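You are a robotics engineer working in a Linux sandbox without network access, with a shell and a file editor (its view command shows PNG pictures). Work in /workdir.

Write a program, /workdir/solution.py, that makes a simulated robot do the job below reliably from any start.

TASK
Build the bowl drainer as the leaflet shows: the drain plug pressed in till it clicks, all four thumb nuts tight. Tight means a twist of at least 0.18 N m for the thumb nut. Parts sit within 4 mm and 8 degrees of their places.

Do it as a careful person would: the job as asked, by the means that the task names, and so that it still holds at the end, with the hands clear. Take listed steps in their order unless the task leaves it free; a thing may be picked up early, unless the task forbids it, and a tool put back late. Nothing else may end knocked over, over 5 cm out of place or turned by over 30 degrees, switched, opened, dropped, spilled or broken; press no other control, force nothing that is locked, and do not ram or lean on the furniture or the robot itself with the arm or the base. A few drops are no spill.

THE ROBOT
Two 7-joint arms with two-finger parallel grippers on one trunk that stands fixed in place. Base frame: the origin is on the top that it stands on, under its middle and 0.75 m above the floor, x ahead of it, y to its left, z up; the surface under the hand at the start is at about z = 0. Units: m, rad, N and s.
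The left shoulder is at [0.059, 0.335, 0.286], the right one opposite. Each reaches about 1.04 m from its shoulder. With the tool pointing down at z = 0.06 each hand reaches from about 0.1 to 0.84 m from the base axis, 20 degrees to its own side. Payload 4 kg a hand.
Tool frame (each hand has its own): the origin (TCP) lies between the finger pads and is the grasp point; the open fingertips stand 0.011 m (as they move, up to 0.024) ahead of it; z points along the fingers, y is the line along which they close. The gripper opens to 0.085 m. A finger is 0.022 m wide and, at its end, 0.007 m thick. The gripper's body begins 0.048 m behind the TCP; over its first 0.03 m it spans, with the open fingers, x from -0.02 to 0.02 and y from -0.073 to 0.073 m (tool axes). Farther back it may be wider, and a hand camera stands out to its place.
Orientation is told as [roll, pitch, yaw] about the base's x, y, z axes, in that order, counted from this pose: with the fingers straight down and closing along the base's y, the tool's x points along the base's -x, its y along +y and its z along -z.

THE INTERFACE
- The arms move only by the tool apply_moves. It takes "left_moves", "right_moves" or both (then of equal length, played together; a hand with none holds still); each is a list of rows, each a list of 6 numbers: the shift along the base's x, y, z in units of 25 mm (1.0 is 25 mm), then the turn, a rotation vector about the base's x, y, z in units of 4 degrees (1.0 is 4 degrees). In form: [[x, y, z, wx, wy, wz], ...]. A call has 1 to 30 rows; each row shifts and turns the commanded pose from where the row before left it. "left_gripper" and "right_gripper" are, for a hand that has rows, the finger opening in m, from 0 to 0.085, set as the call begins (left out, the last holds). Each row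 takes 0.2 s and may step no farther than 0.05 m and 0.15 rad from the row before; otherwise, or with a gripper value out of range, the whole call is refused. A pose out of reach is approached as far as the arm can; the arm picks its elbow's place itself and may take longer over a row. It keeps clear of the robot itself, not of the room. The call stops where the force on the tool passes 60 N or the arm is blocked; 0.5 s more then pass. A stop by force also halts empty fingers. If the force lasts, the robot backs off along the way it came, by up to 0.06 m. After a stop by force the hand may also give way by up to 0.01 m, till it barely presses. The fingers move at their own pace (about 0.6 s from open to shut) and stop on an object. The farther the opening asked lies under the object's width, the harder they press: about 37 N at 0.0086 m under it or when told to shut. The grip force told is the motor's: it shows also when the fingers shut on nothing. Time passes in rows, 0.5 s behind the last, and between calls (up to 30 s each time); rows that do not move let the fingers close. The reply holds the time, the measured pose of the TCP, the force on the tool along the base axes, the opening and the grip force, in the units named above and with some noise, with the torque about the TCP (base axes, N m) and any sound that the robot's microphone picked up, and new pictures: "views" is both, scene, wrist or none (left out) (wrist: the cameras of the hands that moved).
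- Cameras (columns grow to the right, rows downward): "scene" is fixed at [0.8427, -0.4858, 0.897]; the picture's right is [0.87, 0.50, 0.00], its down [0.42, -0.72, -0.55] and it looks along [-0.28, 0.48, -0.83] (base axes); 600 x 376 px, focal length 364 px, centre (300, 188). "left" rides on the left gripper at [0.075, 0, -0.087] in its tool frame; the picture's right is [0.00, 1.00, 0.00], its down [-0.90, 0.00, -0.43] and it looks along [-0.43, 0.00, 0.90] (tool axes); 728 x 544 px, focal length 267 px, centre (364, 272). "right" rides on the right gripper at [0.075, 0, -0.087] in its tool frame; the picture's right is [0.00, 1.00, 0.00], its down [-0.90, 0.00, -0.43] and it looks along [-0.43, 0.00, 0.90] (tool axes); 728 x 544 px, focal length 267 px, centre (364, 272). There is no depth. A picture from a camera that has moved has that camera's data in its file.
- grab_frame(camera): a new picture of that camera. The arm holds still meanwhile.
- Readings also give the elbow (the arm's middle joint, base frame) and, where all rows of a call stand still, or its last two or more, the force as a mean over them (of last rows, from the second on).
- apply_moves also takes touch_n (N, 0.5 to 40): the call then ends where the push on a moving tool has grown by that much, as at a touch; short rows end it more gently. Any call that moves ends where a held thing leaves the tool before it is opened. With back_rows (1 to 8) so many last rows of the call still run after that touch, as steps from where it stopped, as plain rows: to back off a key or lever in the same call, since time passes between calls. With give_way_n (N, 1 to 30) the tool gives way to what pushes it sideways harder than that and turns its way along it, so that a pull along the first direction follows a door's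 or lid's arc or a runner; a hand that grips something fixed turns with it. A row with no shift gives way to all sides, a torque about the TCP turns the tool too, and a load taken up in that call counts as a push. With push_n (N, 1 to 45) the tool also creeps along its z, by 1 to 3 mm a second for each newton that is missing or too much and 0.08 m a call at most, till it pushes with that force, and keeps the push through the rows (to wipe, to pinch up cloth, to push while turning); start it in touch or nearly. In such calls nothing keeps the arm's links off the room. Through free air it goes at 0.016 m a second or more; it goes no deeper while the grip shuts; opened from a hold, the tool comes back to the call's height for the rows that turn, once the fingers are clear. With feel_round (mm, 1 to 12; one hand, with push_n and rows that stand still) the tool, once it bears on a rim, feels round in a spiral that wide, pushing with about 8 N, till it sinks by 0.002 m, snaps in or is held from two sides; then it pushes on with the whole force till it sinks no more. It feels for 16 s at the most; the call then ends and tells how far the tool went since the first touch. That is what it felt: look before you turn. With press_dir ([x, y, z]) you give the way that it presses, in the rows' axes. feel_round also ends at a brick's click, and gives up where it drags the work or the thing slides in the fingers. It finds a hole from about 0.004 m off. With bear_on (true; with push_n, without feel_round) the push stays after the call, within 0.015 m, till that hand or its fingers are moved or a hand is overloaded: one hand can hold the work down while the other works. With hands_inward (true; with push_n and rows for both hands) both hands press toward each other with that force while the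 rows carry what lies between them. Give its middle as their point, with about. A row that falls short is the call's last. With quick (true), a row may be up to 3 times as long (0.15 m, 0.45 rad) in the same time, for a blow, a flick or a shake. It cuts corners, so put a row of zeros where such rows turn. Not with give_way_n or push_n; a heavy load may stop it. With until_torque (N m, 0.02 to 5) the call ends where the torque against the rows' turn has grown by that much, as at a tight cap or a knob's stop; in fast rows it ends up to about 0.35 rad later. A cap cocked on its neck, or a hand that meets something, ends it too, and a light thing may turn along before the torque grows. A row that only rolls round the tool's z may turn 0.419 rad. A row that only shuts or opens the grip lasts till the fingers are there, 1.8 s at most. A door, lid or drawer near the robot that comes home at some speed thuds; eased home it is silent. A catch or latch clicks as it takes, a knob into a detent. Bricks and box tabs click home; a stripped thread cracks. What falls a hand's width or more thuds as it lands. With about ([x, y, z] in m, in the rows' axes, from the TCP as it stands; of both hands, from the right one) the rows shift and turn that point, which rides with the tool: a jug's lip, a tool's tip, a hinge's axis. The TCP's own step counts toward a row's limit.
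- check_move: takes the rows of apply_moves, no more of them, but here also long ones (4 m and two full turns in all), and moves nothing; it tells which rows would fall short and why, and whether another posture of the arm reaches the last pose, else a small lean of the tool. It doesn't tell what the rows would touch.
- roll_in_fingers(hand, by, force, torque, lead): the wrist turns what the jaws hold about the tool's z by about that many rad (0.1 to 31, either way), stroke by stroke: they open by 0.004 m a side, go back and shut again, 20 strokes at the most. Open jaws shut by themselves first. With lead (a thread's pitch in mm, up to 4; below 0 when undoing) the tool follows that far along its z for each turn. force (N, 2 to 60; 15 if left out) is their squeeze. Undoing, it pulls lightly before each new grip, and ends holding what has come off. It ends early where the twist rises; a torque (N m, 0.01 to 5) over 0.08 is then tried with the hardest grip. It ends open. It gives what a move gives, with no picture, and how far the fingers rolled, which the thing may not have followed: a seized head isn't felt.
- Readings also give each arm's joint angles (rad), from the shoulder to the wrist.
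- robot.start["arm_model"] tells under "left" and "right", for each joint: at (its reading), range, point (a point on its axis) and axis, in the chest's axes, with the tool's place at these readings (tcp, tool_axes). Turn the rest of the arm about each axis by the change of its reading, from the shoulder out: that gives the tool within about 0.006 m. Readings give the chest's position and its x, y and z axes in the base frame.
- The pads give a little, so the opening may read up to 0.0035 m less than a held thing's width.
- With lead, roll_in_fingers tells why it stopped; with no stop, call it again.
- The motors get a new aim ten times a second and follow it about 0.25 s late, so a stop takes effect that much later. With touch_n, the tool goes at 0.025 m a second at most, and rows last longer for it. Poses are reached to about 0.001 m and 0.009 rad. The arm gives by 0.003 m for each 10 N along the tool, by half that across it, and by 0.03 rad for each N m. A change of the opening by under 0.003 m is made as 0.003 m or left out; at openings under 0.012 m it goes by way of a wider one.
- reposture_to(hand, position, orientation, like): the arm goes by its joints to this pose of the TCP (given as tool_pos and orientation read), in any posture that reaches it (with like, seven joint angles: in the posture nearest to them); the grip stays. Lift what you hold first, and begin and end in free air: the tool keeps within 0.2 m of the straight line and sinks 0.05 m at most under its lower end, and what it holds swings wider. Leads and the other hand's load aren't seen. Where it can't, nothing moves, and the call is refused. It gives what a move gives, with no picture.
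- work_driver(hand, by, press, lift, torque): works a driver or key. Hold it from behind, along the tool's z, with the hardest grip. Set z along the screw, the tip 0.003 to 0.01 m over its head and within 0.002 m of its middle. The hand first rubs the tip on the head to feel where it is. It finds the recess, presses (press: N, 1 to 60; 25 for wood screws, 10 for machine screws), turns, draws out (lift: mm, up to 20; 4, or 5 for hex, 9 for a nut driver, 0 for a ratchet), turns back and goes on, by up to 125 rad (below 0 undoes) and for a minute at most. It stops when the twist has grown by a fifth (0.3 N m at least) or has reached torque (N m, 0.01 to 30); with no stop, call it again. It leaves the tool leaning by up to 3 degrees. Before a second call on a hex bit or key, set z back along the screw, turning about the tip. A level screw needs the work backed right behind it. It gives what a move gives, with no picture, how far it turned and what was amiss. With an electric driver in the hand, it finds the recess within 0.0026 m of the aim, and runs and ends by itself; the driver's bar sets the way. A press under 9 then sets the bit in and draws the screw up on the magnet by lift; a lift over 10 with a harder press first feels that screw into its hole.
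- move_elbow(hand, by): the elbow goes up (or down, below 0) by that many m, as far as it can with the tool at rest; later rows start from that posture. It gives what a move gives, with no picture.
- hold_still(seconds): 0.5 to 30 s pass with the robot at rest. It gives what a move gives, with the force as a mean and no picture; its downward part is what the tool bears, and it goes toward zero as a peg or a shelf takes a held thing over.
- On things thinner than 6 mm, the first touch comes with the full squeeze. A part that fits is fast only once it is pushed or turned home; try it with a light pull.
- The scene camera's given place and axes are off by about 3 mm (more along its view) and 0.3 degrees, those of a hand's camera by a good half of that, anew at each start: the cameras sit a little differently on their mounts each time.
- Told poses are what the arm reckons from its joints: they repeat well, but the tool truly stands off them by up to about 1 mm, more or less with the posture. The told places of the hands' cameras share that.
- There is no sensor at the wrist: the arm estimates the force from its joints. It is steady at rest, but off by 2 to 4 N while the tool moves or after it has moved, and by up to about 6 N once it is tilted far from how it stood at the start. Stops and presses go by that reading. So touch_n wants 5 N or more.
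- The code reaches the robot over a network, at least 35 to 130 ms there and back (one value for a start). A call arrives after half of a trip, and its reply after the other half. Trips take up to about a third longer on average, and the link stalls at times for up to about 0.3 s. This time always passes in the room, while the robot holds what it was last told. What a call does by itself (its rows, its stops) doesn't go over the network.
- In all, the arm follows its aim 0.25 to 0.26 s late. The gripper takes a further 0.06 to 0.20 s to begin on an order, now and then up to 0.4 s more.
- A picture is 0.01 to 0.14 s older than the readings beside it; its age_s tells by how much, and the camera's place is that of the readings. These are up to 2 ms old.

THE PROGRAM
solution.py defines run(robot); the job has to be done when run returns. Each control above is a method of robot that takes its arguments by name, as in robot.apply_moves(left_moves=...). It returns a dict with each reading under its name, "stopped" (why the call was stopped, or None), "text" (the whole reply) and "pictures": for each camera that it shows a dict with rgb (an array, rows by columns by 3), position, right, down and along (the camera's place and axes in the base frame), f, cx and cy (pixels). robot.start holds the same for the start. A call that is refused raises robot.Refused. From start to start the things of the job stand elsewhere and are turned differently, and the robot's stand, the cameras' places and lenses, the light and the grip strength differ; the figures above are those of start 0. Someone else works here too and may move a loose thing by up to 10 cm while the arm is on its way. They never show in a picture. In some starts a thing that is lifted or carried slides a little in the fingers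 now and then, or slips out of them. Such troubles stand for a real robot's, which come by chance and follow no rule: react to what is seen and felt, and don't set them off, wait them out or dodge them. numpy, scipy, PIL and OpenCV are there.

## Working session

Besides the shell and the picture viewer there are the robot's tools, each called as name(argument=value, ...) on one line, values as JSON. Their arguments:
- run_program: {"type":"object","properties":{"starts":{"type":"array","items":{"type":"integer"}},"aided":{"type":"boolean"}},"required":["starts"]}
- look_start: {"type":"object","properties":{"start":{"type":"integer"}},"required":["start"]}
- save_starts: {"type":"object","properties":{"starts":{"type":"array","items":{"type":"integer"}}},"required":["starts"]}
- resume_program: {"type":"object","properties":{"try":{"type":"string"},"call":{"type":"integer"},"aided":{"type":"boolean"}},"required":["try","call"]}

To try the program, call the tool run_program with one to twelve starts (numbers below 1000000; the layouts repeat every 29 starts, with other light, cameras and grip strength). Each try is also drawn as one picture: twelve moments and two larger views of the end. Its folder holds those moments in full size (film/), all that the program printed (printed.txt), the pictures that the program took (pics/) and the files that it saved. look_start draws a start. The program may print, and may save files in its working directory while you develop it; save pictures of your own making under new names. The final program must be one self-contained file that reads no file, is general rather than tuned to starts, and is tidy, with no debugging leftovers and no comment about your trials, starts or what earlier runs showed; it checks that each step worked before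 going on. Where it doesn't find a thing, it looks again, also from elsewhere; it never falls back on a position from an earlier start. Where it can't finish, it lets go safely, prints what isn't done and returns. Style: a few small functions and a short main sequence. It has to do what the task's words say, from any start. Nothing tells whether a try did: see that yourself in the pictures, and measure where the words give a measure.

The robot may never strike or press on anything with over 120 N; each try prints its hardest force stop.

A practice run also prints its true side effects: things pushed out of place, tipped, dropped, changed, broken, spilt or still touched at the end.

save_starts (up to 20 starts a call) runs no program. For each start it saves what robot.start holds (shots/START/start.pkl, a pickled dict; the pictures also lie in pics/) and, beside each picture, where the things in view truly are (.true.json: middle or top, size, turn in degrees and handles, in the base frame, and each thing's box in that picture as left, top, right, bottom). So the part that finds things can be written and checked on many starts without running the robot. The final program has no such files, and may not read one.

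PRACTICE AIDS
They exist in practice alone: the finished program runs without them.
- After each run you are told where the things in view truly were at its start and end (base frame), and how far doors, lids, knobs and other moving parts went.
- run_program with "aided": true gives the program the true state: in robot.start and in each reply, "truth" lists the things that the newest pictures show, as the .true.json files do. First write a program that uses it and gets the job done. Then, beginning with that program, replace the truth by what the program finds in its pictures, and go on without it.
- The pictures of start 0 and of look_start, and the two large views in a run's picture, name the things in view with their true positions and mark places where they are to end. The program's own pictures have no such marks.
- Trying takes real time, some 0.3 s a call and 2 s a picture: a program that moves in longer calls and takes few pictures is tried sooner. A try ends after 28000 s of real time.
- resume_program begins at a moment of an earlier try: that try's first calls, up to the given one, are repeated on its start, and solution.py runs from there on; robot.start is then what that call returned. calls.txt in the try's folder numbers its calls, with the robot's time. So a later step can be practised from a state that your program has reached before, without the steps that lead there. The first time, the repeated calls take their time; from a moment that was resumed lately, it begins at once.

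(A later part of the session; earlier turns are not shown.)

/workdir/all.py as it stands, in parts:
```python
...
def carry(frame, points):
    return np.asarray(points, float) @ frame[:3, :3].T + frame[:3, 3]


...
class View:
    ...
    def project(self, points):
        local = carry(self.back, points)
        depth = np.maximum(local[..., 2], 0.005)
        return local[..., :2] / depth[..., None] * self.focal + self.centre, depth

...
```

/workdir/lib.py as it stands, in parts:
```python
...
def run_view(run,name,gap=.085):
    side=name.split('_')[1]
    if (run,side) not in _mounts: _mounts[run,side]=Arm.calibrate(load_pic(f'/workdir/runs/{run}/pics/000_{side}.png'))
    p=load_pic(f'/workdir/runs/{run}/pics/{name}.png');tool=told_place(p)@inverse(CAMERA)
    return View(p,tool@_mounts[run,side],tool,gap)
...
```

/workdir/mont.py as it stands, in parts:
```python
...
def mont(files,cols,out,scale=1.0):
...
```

```bash
cd /workdir; grep -E "^#(19[5-9]|20[0-6]|26[2-9]|27[0-9]|28[0-9]|29[01]) " runs/008_start7/printed.txt | sed -E 's/stopped in row ([0-9]+) \((right|left) hand\): /row \1 /' | cut -c1-230; grep -iE "left the tool|thud" runs/00[1-7]*/printed.txt | cut -c1-200; ls runs; ls runs/008_start7/pics | tail -30 | tr '\n' ' '
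```

```text
#195 t485.7 [0.0+4.7s] apply {'left_moves': 4, 'views': 'wrist'}   @ p[464, 68, 180] q[0.65, 0.52, 0.11, 1.58, -0.06, 1.04, -0.51] sw3 lee165
#196 t497.4 [9.5+17.6s] apply {'left_moves': 16, 'left_gripper': 0.085}   @ p[686, 154, 207] q[0.2, 1.07, -0.25, 0.44, 0.15, 1.74, 1.4] sw-16 lee157
#197 t499.8 [0.0+6.6s] apply {'left_moves': 9, 'views': 'wrist'}   @ p[691, 154, 52] q[0.17, 1.17, -0.24, 0.72, 0.17, 1.36, 1.39] sw-15 lee154
#198 t501.3 [0.3+2.4s] apply {'left_moves': 1, 'left_gripper': 0.025}   @ p[693, 153, 52] q[0.18, 1.22, -0.24, 0.61, 0.16, 1.46, 1.4] sw-15 lee153
#199 t502.9 [0.0+2.9s] apply {'left_moves': 5, 'touch_n': 9}   @ p[693, 153, 32] q[0.18, 1.24, -0.24, 0.63, 0.16, 1.42, 1.4] sw-15 lee152
#200 t504.0 [0.0+4.2s] apply {'left_moves': 1, 'left_gripper': 0.0075}   @ p[693, 153, 34] q[0.18, 1.24, -0.24, 0.62, 0.16, 1.42, 1.4] sw-15 lee152
#201 t507.1 [0.1+7.9s] apply {'left_moves': 11} row 11 the held thing left the tool  @ p[617, -22, 60] q[0.69, 1.04, 0.09, 0.98, 0.13, 1.09, 0.08] sw3 lee131
#202 t510.4 [0.1+6.2s] apply {'left_moves': 12, 'left_gripper': 0.085}   @ p[582, -22, 174] q[0.65, 0.87, 0.15, 0.93, -0.12, 1.34, -0.53] sw5 lee146
#203 t511.6 [0.0+4.4s] apply {'left_moves': 3, 'views': 'wrist'}   @ p[582, -22, 173] q[0.65, 0.88, 0.15, 0.93, -0.11, 1.34, -0.52] sw5 lee145
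#204 t518.9 [1.6+11.4s] apply {'left_moves': 26}   @ p[409, 615, 358] q[-0.05, 0.44, 1.04, 1.32, -0.38, 1.59, -2.11] sw29 lee190
#205 t520.5 [0.0+3.7s] move_ {'hand': 'left', 'by': 0.0298}   @ p[409, 615, 360] q[-0.27, 0.36, 0.64, 1.31, -0.22, 1.54, -2.26] sw16 lee190
#206 t521.5 [0.0+1.6s] apply {'left_moves': 2}   @ p[409, 615, 360] q[-0.26, 0.36, 0.64, 1.3, -0.21, 1.55, -2.27] sw16 lee190
#262 t931.8 [0.3+2.8s] move_ {'hand': 'left', 'by': 0.0187}   @ p[400, 70, 205] q[0.3, 0.43, -0.47, 1.71, 0.19, 1.05, 0.94] sw-13 lee169
#263 t935.8 [0.1+7.7s] apply {'left_moves': 14, 'left_gripper': 0.085}   @ p[482, 382, 200] q[-0.13, 0.39, -0.0, 1.74, 0.0, 1.01, 0.35] sw-1 lee181
#264 t938.2 [0.0+6.4s] apply {'left_moves': 9, 'views': 'wrist'}   @ p[482, 380, 48] q[-0.13, 0.65, -0.0, 1.92, 0.0, 0.58, 0.34] sw-1 lee178
#265 t940.3 [0.8+3.4s] apply {'left_moves': 1, 'left_gripper': 0.04}   @ p[482, 381, 48] q[-0.12, 0.65, 0.0, 1.92, 0.01, 0.57, 0.33] sw-1 lee178
#266 t941.7 [0.0+2.9s] apply {'left_moves': 4, 'touch_n': 9}   @ p[482, 381, 35] q[-0.13, 0.68, -0.01, 1.92, 0.0, 0.54, 0.35] sw-1 lee177
#267 t942.9 [0.0+3.1s] apply {'left_moves': 1, 'left_gripper': 0.0162}   @ p[482, 381, 35] q[-0.13, 0.68, -0.01, 1.92, 0.0, 0.54, 0.35] sw-1 lee177
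#268 t947.2 [0.1+13.6s] apply {'left_moves': 25} row 19 the held thing left the tool heard: thud @ p[441, 119, 217] q[0.35, 0.4, -0.22, 1.67, 0.1, 1.09, 0.1] sw-6 lee171
#269 t949.5 [0.1+3.9s] apply {'left_moves': 5, 'left_gripper': 0.085}   @ p[419, 158, 216] q[0.21, 0.33, -0.3, 1.79, 0.11, 1.04, 0.49] sw-7 lee174
#270 t951.4 [0.0+15.9s] apply {'left_moves': 7, 'views': 'wrist'}   @ p[420, 157, 112] q[0.26, 0.5, -0.26, 1.94, 0.18, 0.73, 0.42] sw-8 lee168
#271 t958.4 [1.8+10.0s] apply {'left_moves': 23, 'left_gripper': 0.085}   @ p[672, 459, 136] q[-0.46, 1.16, 0.12, 0.67, -0.71, 1.68, -1.01] sw4 lee188
#272 t960.4 [0.0+13.1s] apply {'left_moves': 6, 'views': 'wrist'}   @ p[671, 458, 48] q[-0.46, 1.27, 0.11, 0.71, -0.7, 1.56, -0.92] sw4 lee188
#273 t963.2 [1.3+3.6s] apply {'left_moves': 4, 'left_gripper': 0.085}   @ p[673, 466, 58] q[-0.44, 1.24, 0.17, 0.71, -0.71, 1.57, -1.18] sw7 lee188
#274 t964.4 [0.0+4.3s] apply {'left_moves': 3, 'views': 'wrist'}   @ p[673, 467, 57] q[-0.44, 1.25, 0.16, 0.7, -0.71, 1.58, -1.18] sw7 lee188
#275 t969.1 [1.3+6.2s] apply {'left_moves': 14, 'left_gripper': 0.085}   @ p[451, 173, 116] q[0.69, 0.53, 0.44, 1.89, -0.3, 0.79, -1.84] sw12 lee169
#276 t970.1 [0.0+1.3s] move_ {'hand': 'left', 'by': 0.015}   @ p[451, 173, 116] q[0.66, 0.52, 0.4, 1.88, -0.28, 0.79, -1.86] sw11 lee169
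#277 t971.3 [0.0+13.8s] apply {'left_moves': 3, 'views': 'wrist'}   @ p[451, 173, 116] q[0.66, 0.52, 0.4, 1.88, -0.28, 0.79, -1.86] sw11 lee169
#278 t973.7 [0.9+3.0s] apply {'left_moves': 1, 'left_gripper': 0.04}   @ p[451, 175, 116] q[0.68, 0.52, 0.42, 1.89, -0.28, 0.79, -1.9] sw12 lee169
#279 t977.8 [0.0+8.7s] apply {'left_moves': 18, 'touch_n': 9} row 18 the force on the tool changed by as much as was asked  @ p[451, 173, 44] q[0.6, 0.66, 0.32, 1.94, -0.35, 0.6, -1.84] sw10 lee164
#280 t979.8 [0.0+5.3s] apply {'left_moves': 7}   @ p[451, 173, 129] q[0.67, 0.5, 0.4, 1.87, -0.26, 0.82, -1.92] sw11 lee169
#281 t988.7 [2.9+14.9s] apply {'left_moves': 25, 'left_gripper': 0.085}   @ p[676, 454, 123] q[-0.41, 1.11, -0.43, 0.68, 0.18, 1.54, 1.49] sw-24 lee180
#282 t990.3 [0.0+15.4s] apply {'left_moves': 5, 'views': 'wrist'}   @ p[677, 455, 54] q[-0.42, 1.18, -0.41, 0.76, 0.19, 1.4, 1.5] sw-23 lee180
#283 t992.2 [0.7+3.2s] apply {'left_moves': 1, 'left_gripper': 0.04}   @ p[676, 454, 54] q[-0.47, 1.17, -0.46, 0.82, 0.17, 1.34, 1.58] sw-26 lee181
#284 t994.0 [0.0+3.1s] apply {'left_moves': 6, 'touch_n': 9}   @ p[675, 454, 31] q[-0.47, 1.2, -0.46, 0.83, 0.17, 1.31, 1.59] sw-26 lee181
#285 t995.2 [0.0+2.7s] apply {'left_moves': 1, 'left_gripper': 0.0162}   @ p[675, 454, 31] q[-0.47, 1.2, -0.46, 0.83, 0.17, 1.31, 1.59] sw-26 lee181
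#286 t996.6 [0.0+3.5s] move_ {'hand': 'left', 'by': 0.0265}   @ p[675, 454, 31] q[-0.4, 1.17, -0.24, 0.84, -0.04, 1.3, 1.69] sw-14 lee181
#287 t1002.4 [0.1+16.8s] apply {'left_moves': 25}   @ p[622, 7, 55] q[0.47, 0.97, 0.28, 1.28, -0.82, 0.95, -1.39] sw12 lee155
#288 t1003.6 [0.0+15.9s] apply {'left_moves': 3, 'views': 'wrist'}   @ p[622, 7, 53] q[0.47, 0.97, 0.28, 1.28, -0.82, 0.94, -1.39] sw12 lee155
#289 t1006.1 [0.1+7.0s] apply {'left_moves': 9, 'touch_n': 6}   @ p[622, 7, 34] q[0.47, 1.0, 0.27, 1.28, -0.83, 0.91, -1.37] sw12 lee154
#290 t1007.1 [0.0+3.3s] apply {'left_moves': 1, 'left_gripper': 0.0366}   @ p[622, 8, 32] q[0.47, 1.0, 0.27, 1.29, -0.83, 0.9, -1.36] sw12 lee154
#291 t1009.5 [0.0+4.8s] apply {'left_moves': 9}   @ p[621, 8, 148] q[0.49, 0.84, 0.33, 1.21, -0.74, 1.1, -1.52] sw13 lee160
runs/006_start0/printed.txt:#114 t320.7 [0.1+4.7s] apply {'right_moves': 30} stopped in row 10 (right hand): the held thing left the tool; the commanded pose is now the measured one right joints allow
runs/006_start0/printed.txt:#183 t494.4 [0.1+5.9s] apply {'left_moves': 25, 'views': 'wrist'} stopped in row 6 (left hand): the held thing left the tool; the commanded pose is now the measured one lef
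runs/006_start0/printed.txt:#212 t692.9 [0.1+6.5s] apply {'left_moves': 21, 'views': 'wrist'} stopped in row 8 (left hand): the held thing left the tool; the commanded pose is now the measured one lef
003_start1
004_start1
005_start0
006_start0
006_start17
007_start4
007_start6
008_start14
008_start7
262_left.json 262_left.png 267_left.json 267_left.png 282_left.json 282_left.png 286_left.json 286_left.png 292_left.json 292_left.png 308_left.json 308_left.png 311_left.json 311_left.png 317_left.json 317_left.png 319_left.json 319_left.png 321_left.json 321_left.png 324_left.json 324_left.png 330_left.json 330_left.png 336_left.json 336_left.png 341_left.json 341_left.png 346_left.json 346_left.png 
```

```bash
cd /workdir; ls runs/008_start14/pics/*.png | sed 's/.*\///' | tr '\n' ' '; grep -n "views" runs/008_start14/calls.txt | tail -22 | cut -c1-100
```

```text
000_left.png 000_right.png 000_scene.png 011_right.png 013_right.png 016_right.png 019_right.png 021_right.png 024_right.png 026_right.png 029_right.png 033_right.png 039_right.png 044_right.png 046_right.png 048_right.png 055_right.png 060_right.png 061_right.png 064_right.png 070_right.png 074_right.png 076_right.png 078_right.png 081_right.png 084_right.png 090_right.png 095_right.png 096_right.png 098_right.png 104_right.png 105_right.png 111_right.png 112_right.png 115_right.png 121_right.png 126_right.png 127_right.png 130_right.png 136_right.png 142_right.png 143_right.png 145_right.png 153_right.png 158_right.png 159_right.png 161_right.png 169_right.png 173_right.png 175_right.png 177_right.png 184_right.png 188_right.png 189_right.png 191_right.png 197_right.png 201_right.png 202_right.png 205_right.png 210_right.png 214_right.png 215_right.png 218_right.png 223_right.png 228_right.png 234_right.png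 238_right.png 239_right.png 241_right.png 248_right.png 250_right.png 255_right.png 274_right.png 277_right.png 279_right.png 284_right.png 300_right.png 302_right.png 304_right.png 312_left.png 319_left.png 328_right.png 336_right.png 
```

```bash
cd /workdir; cat mont.py; cat > t14.py <<'EOF'
from lib import *
run='008_start14'
def crop(v,p,r=32,s=8,g=.6):
    im=cv2.resize((255*(v.image[:,:,::-1].clip(0,255)/255)**g).astype('u1'),None,fx=s,fy=s,interpolation=cv2.INTER_CUBIC)
    x,y=(v.project(np.array(p))[0]*s).astype(int);R=r*s//1
    return cv2.resize(cv2.copyMakeBorder(im,R,R,R,R,cv2.BORDER_CONSTANT)[y:y+2*R,x:x+2*R],(320,320))
P=(.3295,.2845,.008)
ims=[crop(run_view(run,n),P) for n in('248_right','277_right','302_right','304_right')]
ims+=[crop(run_view(run,'241_right'),(.3255,.2375,.014)),crop(run_view(run,'250_right'),(.557,.054,.014)),crop(run_view(run,'279_right'),(.386,.207,.014))]
v=run_view(run,'255_right',.0257);ims.append(crop(v,carry(v.tool,(0,0,.019)),50))
cv2.imwrite('v/o.png',np.vstack([np.hstack(ims[:4]),np.hstack(ims[4:])]))
EOF
python3 t14.py
```

```text
import sys,cv2,numpy as np
def mont(files,cols,out,scale=1.0):
    ims=[cv2.imread(f) if isinstance(f,str) else f for f in files]
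    ims=[cv2.resize(i,None,fx=scale,fy=scale,interpolation=cv2.INTER_AREA if scale<1 else cv2.INTER_CUBIC) for i in ims]
    h=max(i.shape[0] for i in ims);w=max(i.shape[1] for i in ims)
    rows=(len(ims)+cols-1)//cols
    M=np.zeros((rows*h,cols*w,3),np.uint8)
    for k,i in enumerate(ims):
        r,c=divmod(k,cols);M[r*h:r*h+i.shape[0],c*w:c*w+i.shape[1]]=i
    cv2.imwrite(out,M)
if __name__=='__main__':
    mont(sys.argv[4:],int(sys.argv[2]),sys.argv[1],float(sys.argv[3]))
```

View /workdir/v/o.png

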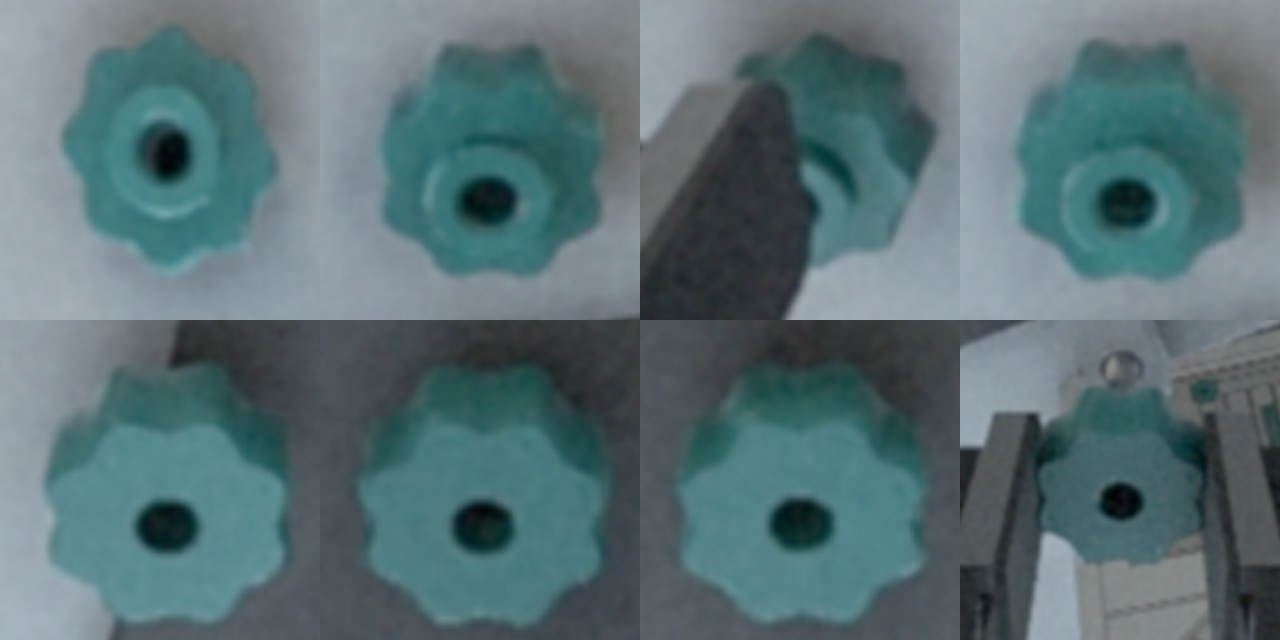

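```bash
cd /workdir; cat > t14.py <<'EOF'
from lib import *
def crop(v,p,r=32,s=8,g=.6):
    im=cv2.resize((255*(v.image[:,:,::-1].clip(0,255)/255)**g).astype('u1'),None,fx=s,fy=s,interpolation=cv2.INTER_CUBIC)
    x,y=(v.project(np.array(p))[0]*s).astype(int);R=r*s//1
    return cv2.resize(cv2.copyMakeBorder(im,R,R,R,R,cv2.BORDER_CONSTANT)[y:y+2*R,x:x+2*R],(320,320))
if __name__=='__main__':
    run='008_start14'
    P=(.387,.187,.017)
    ims=[crop(run_view(run,n),P,45) for n in('026_right','076_right','078_right')]
    v=run_view(run,'081_right',.028);ims.append(crop(v,carry(v.tool,(0,0,.019)),60))
    v=run_view(run,'084_right',.028);ims.append(crop(v,carry(v.tool,(0,0,.019)),60))
    run='008_start7';names=sorted(f.split('/')[-1][:-4] for f in glob.glob('runs/%s/pics/*_left.png'%run))
    for n in names:
        v=run_view(run,n)
        if np.linalg.norm(v.tool[:3,3]-(.677,.281,.05))<.03 and len(ims)<6: ims.append(crop(v,(.677,.281,.017),45))
    mont(ims,3,'v/o.png')
EOF
python3 t14.py
```

```text
Traceback (most recent call last):
  File "/workdir/t14.py", line 9, in <module>
    ims=[crop(run_view(run,n),P,45) for n in('026_right','076_right','078_right')]
         ~~~~^^^^^^^^^^^^^^^^^^^^^^
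  File "/workdir/t14.py", line 5, in crop
    return cv2.resize(cv2.copyMakeBorder(im,R,R,R,R,cv2.BORDER_CONSTANT)[y:y+2*R,x:x+2*R],(320,320))
           ~~~~~~~~~~^^^^^^^^^^^^^^^^^^^^^^^^^^^^^^^^^^^^^^^^^^^^^^^^^^^^^^^^^^^^^^^^^^^^^^^^^^^^^^^
cv2.error: OpenCV(4.12.0) /io/opencv/modules/imgproc/src/resize.cpp:4208: error: (-215:Assertion failed) !ssize.empty() in function 'resize'
```

View /workdir/v/o.png

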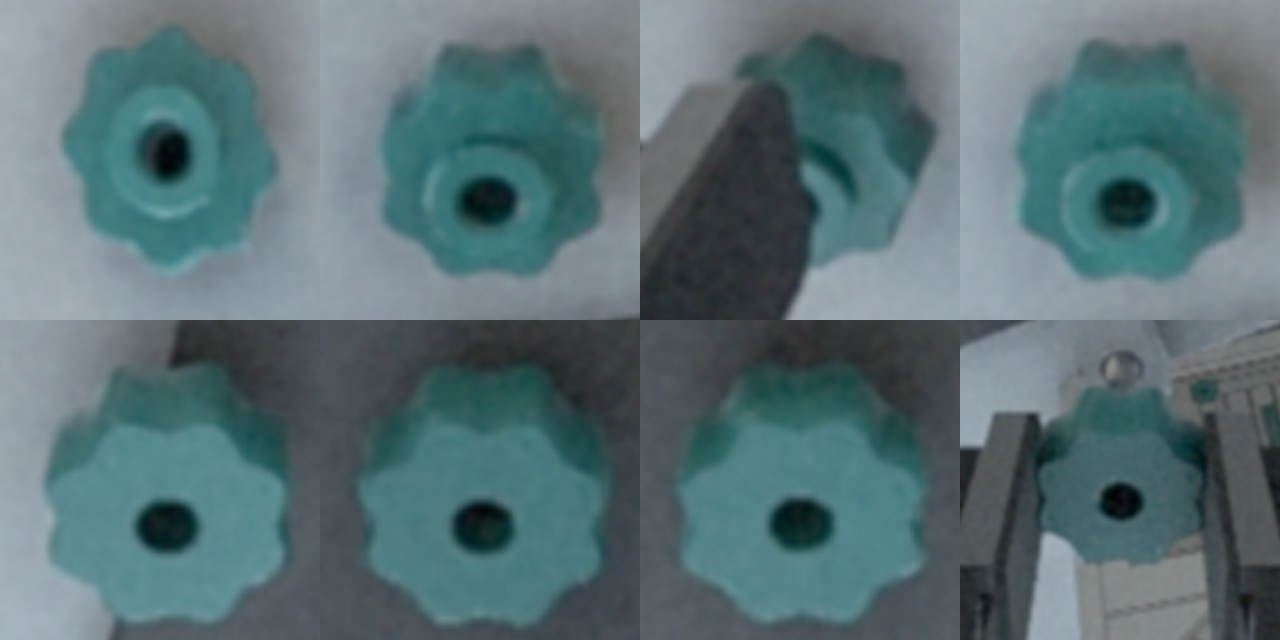

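```bash
cd /workdir; ls; wc -l src/*.py; cat build.sh; cat ed.py
```

```text
all.py
build.sh
cal.py
clean.sh
dev.py
dims.pkl
dims.py
dims0.pkl
ed.py
leaflets.pkl
lib.py
loads.pkl
mock.py
mont.py
pics
runall.sh
runs
shots
solution.py
src
src_006
src_008
start0
sum.sh
t1.py
t10.py
t11.py
t12.py
t13.py
t14.py
t2.py
t3.py
t4.py
t5.py
t6.py
t7.py
t8.py
t9.py
v
z_dev.py
   78 src/a_geom.py
  123 src/b_shape.py
  107 src/c_parts.py
  192 src/d_view.py
   84 src/e_find.py
   99 src/f_kinds.py
  189 src/g_arm.py
  248 src/h_world.py
   64 src/i_plan.py
  342 src/j_work.py
 1526 total
cd /workdir; cat src/[a-z]_*.py z_dev.py $1 > solution.py; python3 -c "import solution"
def sub(path, old, new, count=1):
    s = open(path).read()
    assert s.count(old) >= 1, (path, old)
    open(path, 'w').write(s.replace(old, new, count))
def cut(path, a, b, new):
    s = open(path).read(); i = s.index(a); j = s.index(b, i) if b else len(s)
    open(path, 'w').write(s[:i] + new + s[j:])
W='src/j_work.py'; H='src/h_world.py'; K='src/f_kinds.py'; A='src/g_arm.py'; P='src/i_plan.py'; Z='z_dev.py'; M='mock.py'; V='src/d_view.py'; F='src/e_find.py'; C='src/c_parts.py'
```

```bash
cd /workdir; cat src/a_*.py src/b_*.py src/c_*.py
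```

```text
"""Builds the bowl drainer of the leaflet with two arms and their hand cameras."""
import collections
import contextlib
import functools
import itertools

import cv2
import numpy as np
from scipy.spatial import ConvexHull
from scipy.spatial.transform import Rotation

MM = 1e-3
UP = np.array([0.0, 0.0, 1.0])


# ---------------------------------------------------------------- poses

def rot(vector):
    return cv2.Rodrigues(np.asarray(vector, float))[0]


def rotvec(matrix):
    return Rotation.from_matrix(matrix[:3, :3]).as_rotvec()


def pose(position=(0, 0, 0), rotation=None):
    frame = np.eye(4)
    frame[:3, 3] = position
    if rotation is not None:
        frame[:3, :3] = rotation
    return frame


def flat(x=0.0, y=0.0, z=0.0, yaw=0.0):
    return pose((x, y, z), rot(UP * yaw))


def inverse(frame):
    return pose(-frame[:3, :3].T @ frame[:3, 3], frame[:3, :3].T)


def carry(frame, points):
    return np.asarray(points, float) @ frame[:3, :3].T + frame[:3, 3]


def shifted(frame, shift):
    return pose(frame[:3, 3] + shift, frame[:3, :3])


def at_height(frame, height):
    return shifted(frame, UP * (height - frame[2, 3]))


def turned(frame, vector, about):
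    """The frame, turned by a rotation vector about a point."""
    rotation = rot(vector)
    return pose(about + rotation @ (frame[:3, 3] - about), rotation @ frame[:3, :3])


def unit(vector):
    return vector / (np.linalg.norm(vector, axis=-1, keepdims=True) + 1e-12)


def angle(first, second):
    return np.arccos(np.clip(unit(first) @ unit(second), -1, 1))


def heading(frame):
    return np.arctan2(frame[1, 0], frame[0, 0])


def apart(first, second):
    return np.linalg.norm(first[:3, 3] - second[:3, 3])


def twist(first, second):
    return np.linalg.norm(rotvec(first[:3, :3] @ second[:3, :3].T))


# ---------------------------------------------------------------- shapes (drawn in mm)

LIGHT, TEAL, DARK, HOLE, STEEL = range(5)


def rect(size_x, size_y, z, x=0.0, y=0.0):
    return [(x + a * size_x / 2, y + b * size_y / 2, z) for a, b in ((-1, -1), (1, -1), (1, 1), (-1, 1))]


def ring(diameter, z, x=0.0, y=0.0, sides=16):
    turns = np.arange(sides) * 2 * np.pi / sides
    return [(x + diameter / 2 * np.cos(a), y + diameter / 2 * np.sin(a), z) for a in turns]


def block(size_x, size_y, low, high, x=0.0, y=0.0):
    return rect(size_x, size_y, low, x, y) + rect(size_x, size_y, high, x, y)


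class Shape:
    """Convex solids, with the edges that a camera can see on them."""

    def __init__(self):
        self.solids, self.edges = [], []

    def solid(self, corners, colour, edges=True):
        corners = np.array(corners, float) * MM
        hull = ConvexHull(corners)
        _, first = np.unique(hull.equations.round(5) + 0.0, axis=0, return_index=True)
        self.solids.append((hull.equations[first], corners[hull.vertices], colour))
        for face, others in enumerate(hull.neighbors if edges else []):
            for k, other in enumerate(others):
                normals = hull.equations[[face, other], :3]
                if other > face and normals[0] @ normals[1] < 0.9999:
                    self.edges.append((*corners[np.delete(hull.simplices[face], k)], *normals, colour))
        return self

    def outline(self, corners, normal, colour):
        """A closed line on a face, counter-clockwise seen from outside."""
        corners, normal = np.array(corners, float) * MM, np.array(normal, float)
        for start, end in zip(corners, np.roll(corners, -1, 0)):
            self.edges.append((start, end, normal, normal, colour))
        return self

    def prism(self, corners, height, colour):
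        """The edges of an upright prism whose counter-clockwise outline need not be convex."""
        corners = np.array(corners, float) * MM
        ends, rise = np.roll(corners, -1, 0), UP * height * MM
        sides = unit(np.cross(ends - corners, UP))
        for start, end, side, before in zip(corners, ends, sides, np.roll(sides, 1, 0)):
            self.edges += [(start, end, side, -UP, colour), (start + rise, end + rise, side, UP, colour),
                           (start, start + rise, side, before, colour)]
        return self

    def bore(self, diameter, low, high, x=0.0, y=0.0):
        self.outline(ring(diameter, high, x, y, 12), UP, HOLE)
        return self.outline(ring(diameter, low, x, y, 12)[::-1], -UP, HOLE)

    def wire(self, path, diameter, across, colour):
        """A round wire along a path that lies square to the direction across."""
        path, across = np.array(path, float), np.array(across, float)
        for start, end in zip(path, path[1:]):
            other = np.cross(unit(end - start), across)
            spokes = [across * np.cos(a) + other * np.sin(a) for a in np.arange(12) * np.pi / 6]
            self.solid([p + s * diameter / 2 for p in (start, end) for s in spokes[::2]], colour, False)
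            for k, spoke in enumerate(spokes):
                normals = unit(spoke + spokes[k - 1]), unit(spoke + spokes[(k + 1) % 12])
                ends = [(p + spoke * diameter * 0.505) * MM for p in (start, end)]
                self.edges.append((*ends, *normals, colour))
        return self

    def done(self, spacing=2.5):
        """Spreads points along the edges."""
        starts, ends, left, right, colour = (np.array(column) for column in zip(*self.edges))
        lengths = np.linalg.norm(ends - starts, axis=1) / MM
        counts = np.ceil(lengths / spacing - 0.01).astype(int)
        edge = np.repeat(np.arange(len(counts)), counts)
        share = np.concatenate([(np.arange(n) + 0.5) / n for n in counts])
        self.points = starts[edge] + share[:, None] * (ends - starts)[edge]
        self.along, self.colour = unit(ends - starts)[edge], colour[edge]
        self.left, self.right = left[edge], right[edge]
        self.worth = (np.minimum(1, np.sqrt(20 / lengths)) * lengths / counts / spacing)[edge]
        self.sharp = (self.left * self.right).sum(1)
        self.sharp = (self.sharp < 0.8) | (self.sharp > 0.9999)
        self.corners = np.vstack([corners for _, corners, _ in self.solids])
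        self.low, self.high = self.corners.min(0), self.corners.max(0)
        self.middle = (self.low + self.high) / 2
        cells = np.vstack([self.corners, self.points])
        cells = cells[np.unique(np.round(cells / (1.5 * spacing * MM)), axis=0, return_index=True)[1]]
        self.probes = np.vstack([cells] + [(corners[::3] + corners.mean(0)) / 2 for _, corners, _ in self.solids])
        self.radius = np.linalg.norm(self.corners - self.middle, axis=1).max()
        self.planes = np.vstack([planes for planes, _, _ in self.solids]).astype(np.float32)
        self.firsts = np.cumsum([0] + [len(planes) for planes, _, _ in self.solids[:-1]])
        return self

    def crossings(self, points, rays, margin=-0.1 * MM):
        """How far along each ray it enters and leaves each solid (all in the shape's frame)."""
        height = self.planes[:, :3] @ points.T.astype(np.float32) + self.planes[:, 3:] - margin
        rate = self.planes[:, :3] @ rays.T.astype(np.float32) + 1e-9
        crossing = -height / rate
        return (np.maximum.reduceat(np.where(rate < 0, crossing, 0), self.firsts),
                np.minimum.reduceat(np.where(rate > 0, crossing, 1), self.firsts))

    def hides(self, points, eye):
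        """Which of the points lie behind a solid, seen from the eye (both in the shape's frame)."""
        rays, offsets = unit(eye - points), self.middle - points
        near = np.linalg.norm(offsets - (offsets * rays).sum(1, keepdims=True) * rays, axis=1) < self.radius
        hidden = np.zeros(len(points), bool)
        if near.any():
            enter, leave = self.crossings(points[near], rays[near])
            hidden[near] = (leave > np.maximum(enter, 0)).any(0)
        return hidden

    def top_under(self, points, place, margin=0.0):
        """The height of the placed shape's top at these points of the bench; 0 beside it."""
        enter, leave = self.crossings(carry(inverse(place), points * [1, 1, 0] + UP / 2), -place[2:3, :3], margin)
        return np.where(leave > enter, 0.5 - enter, 0).max(0)

    def clearance(self, points):
        """About how far each point (in the shape's frame) lies outside the solids."""
        height = self.planes[:, :3] @ points.T.astype(np.float32) + self.planes[:, 3:]
        return np.maximum.reduceat(height, self.firsts).min(0)


def finger_tip(gap):
    """How far the fingertips stand ahead of the tool's origin."""
    return np.sqrt(0.0575 ** 2 - (gap / 2 - 0.0055) ** 2) - 0.033


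@functools.lru_cache(maxsize=None)
def gripper(gap):
    """The hand at an opening of so many mm, in the tool's frame."""
    shape, half, tip = Shape(), gap / 2, finger_tip(gap * MM) / MM
    for side in (-1, 1):
        def plate(width, *outline):
            shape.solid([(x, side * (half + y), tip - z) for x in (-width / 2, width / 2) for y, z in outline], DARK)
        plate(22, (0, 0), (7, 0), (7, 38), (0, 38))
        plate(15, (7, 10), (12, 11), (14, 45), (7, 45))
        plate(27, (3, 40), (13, 38), (31, 51), (31, 62), (3, 52))
        plate(39, (2, 42), (13, 42), (20 - half, 77 + tip), (7 - half, 77 + tip))
        plate(27, (20, 52), (31, 52), (58 - 0.7 * half, 88 + tip), (44 - 0.7 * half, 88 + tip))
    shape.solid(block(30, 36, -70, -48), DARK).solid(ring(76, -62, sides=8) + ring(94, -95, sides=8), DARK)
    return shape.done(5)


def wrist():
    """The wrist and its camera, in the tool's frame."""
    return Shape().solid(ring(100, -95, sides=8) + ring(122, -130, sides=8) + ring(122, -350, sides=8), DARK).solid(
        block(66, 46, -125, -76, 62), DARK).done(8)


def finger_marks():
    """The bright strips and the dark holes on the open fingers, which show how the camera sits."""
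    shape = Shape().solid(block(1, 1, -200, -199), DARK, False)
    for side in (-1, 1):
        strip = [(11, side * y, z) for y, z in ((44.11, -26.06), (44.11, 8.62), (49.56, 8.62), (49.56, -26.06))]
        shape.outline(strip[::side], (1, 0, 0), HOLE)
        for y, z in ((29.56, -57.66), (23.96, -64.22)):
            shape.outline([(19.5, side * y + a, z + b) for a, b, _ in ring(2.23, 0, sides=12)], (1, 0, 0), HOLE)
    return shape.done(1.5)


SOCKETS = [(x, y) for x in (70, -140) for y in (64, -64)]
RIBS = [(-87, 0), (-35, 0), (17, 0)]
POCKET, DRAIN = (123, 35), (123, -45)


def tray():
    shape = Shape().solid(block(319, 169, 0, 6), LIGHT, False)
    for side in (-1, 1):
        shape.solid(block(320, 4, 0, 15.6, 0, side * 83), LIGHT).solid(block(4, 162, 0, 15.6, side * 158), LIGHT)
        shape.solid(block(59, 3.2, 6, 18, POCKET[0], POCKET[1] + side * 27.9), LIGHT)
        shape.solid(block(3.2, 52.6, 6, 18, POCKET[0] + side * 27.9, POCKET[1]), LIGHT)
    for spot in SOCKETS:
        shape.solid(block(24, 24, 6, 30, *spot), LIGHT).outline(rect(13.2, 13.2, 30, *spot), UP, HOLE)
    for spot in RIBS:
        shape.solid(rect(6, 28, 6, *spot) + rect(4.5, 27, 15, *spot), LIGHT)
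    shape.solid(ring(30, 6, *DRAIN) + ring(30, 18, *DRAIN), LIGHT).outline(ring(20, 18, *DRAIN), UP, HOLE)
    return shape.done()


def hoop():
    half = [(0, 30, 14.6)] + [(0, 14.6 + 15.4 * np.cos(a), 50.9 + 15.4 * np.sin(a)) for a in np.arange(4) * np.pi / 6]
    path = half + [(0, -y, z) for _, y, z in half[::-1]]
    return Shape().solid(block(13.8, 71.8, 0, 14.6), TEAL).wire(path, 3.6, (1, 0, 0), LIGHT).done()


def plug():
    return Shape().solid(ring(29, 8) + ring(27.4, 20.8), DARK).solid(ring(17, 0) + ring(18.8, 8), DARK).done()


def holder():
    return Shape().solid(block(51.6, 51.6, 0, 69.5), TEAL).outline(rect(45.8, 45.8, 69.5), UP, LIGHT).done()


def divider():
    shape, plate = Shape(), rect(52.8, 3, 0) + block(60.8, 3, 8, 65.5) + rect(24.3, 3, 83.7)
    for yaw in (-np.pi / 4, np.pi / 4):
        shape.solid(carry(flat(yaw=yaw), plate), LIGHT)
    return shape.done()


def leg():
    shape = Shape().solid(block(13.2, 13.2, 8.5, 119.8), LIGHT).solid(block(13, 13, 0, 8.5), LIGHT)
    return shape.wire([(0, 0, 119.8), (0, 0, 149)], 4.9, (1, 0, 0), STEEL).solid(ring(3, 149) + ring(3, 154), STEEL, False).done()


def shelf():
    shape = Shape()
    for y in (-64, 64):
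        shape.solid(block(224.6, 15.2, 0, 11.3, 0, y), LIGHT).bore(7, 0, 11.3, 105, y).bore(7, 0, 11.3, -105, y)
    for x in np.arange(-4, 5) * 22:
        shape.wire([(x, -56.4, 7), (x, 56.4, 7)], 2.9, (1, 0, 0), LIGHT)
    return shape.done(3)


def rail():
    return Shape().solid(block(14.5, 145, 0, 12.9), LIGHT).bore(7.4, 0, 12.9, 0, 64).bore(7.4, 0, 12.9, 0, -64).done()


def nut():
    star = [point for k in range(8) for point in carry(flat(yaw=k * np.pi / 4), [
        (12.6, -0.85, 3.8), (12.6, 0.85, 3.8), (10.55, 4.37, 3.8)])]
    shape = Shape().solid(ring(22.8, 3.8) + ring(22.8, 16), TEAL, False).prism(star, 12.2, TEAL)
    return shape.solid(ring(14, 0) + ring(14, 3.8), TEAL).bore(6.4, 0, 16).done(2)


def mat():
    return Shape().solid(block(880, 320, 0, 6), DARK).done(6)
```

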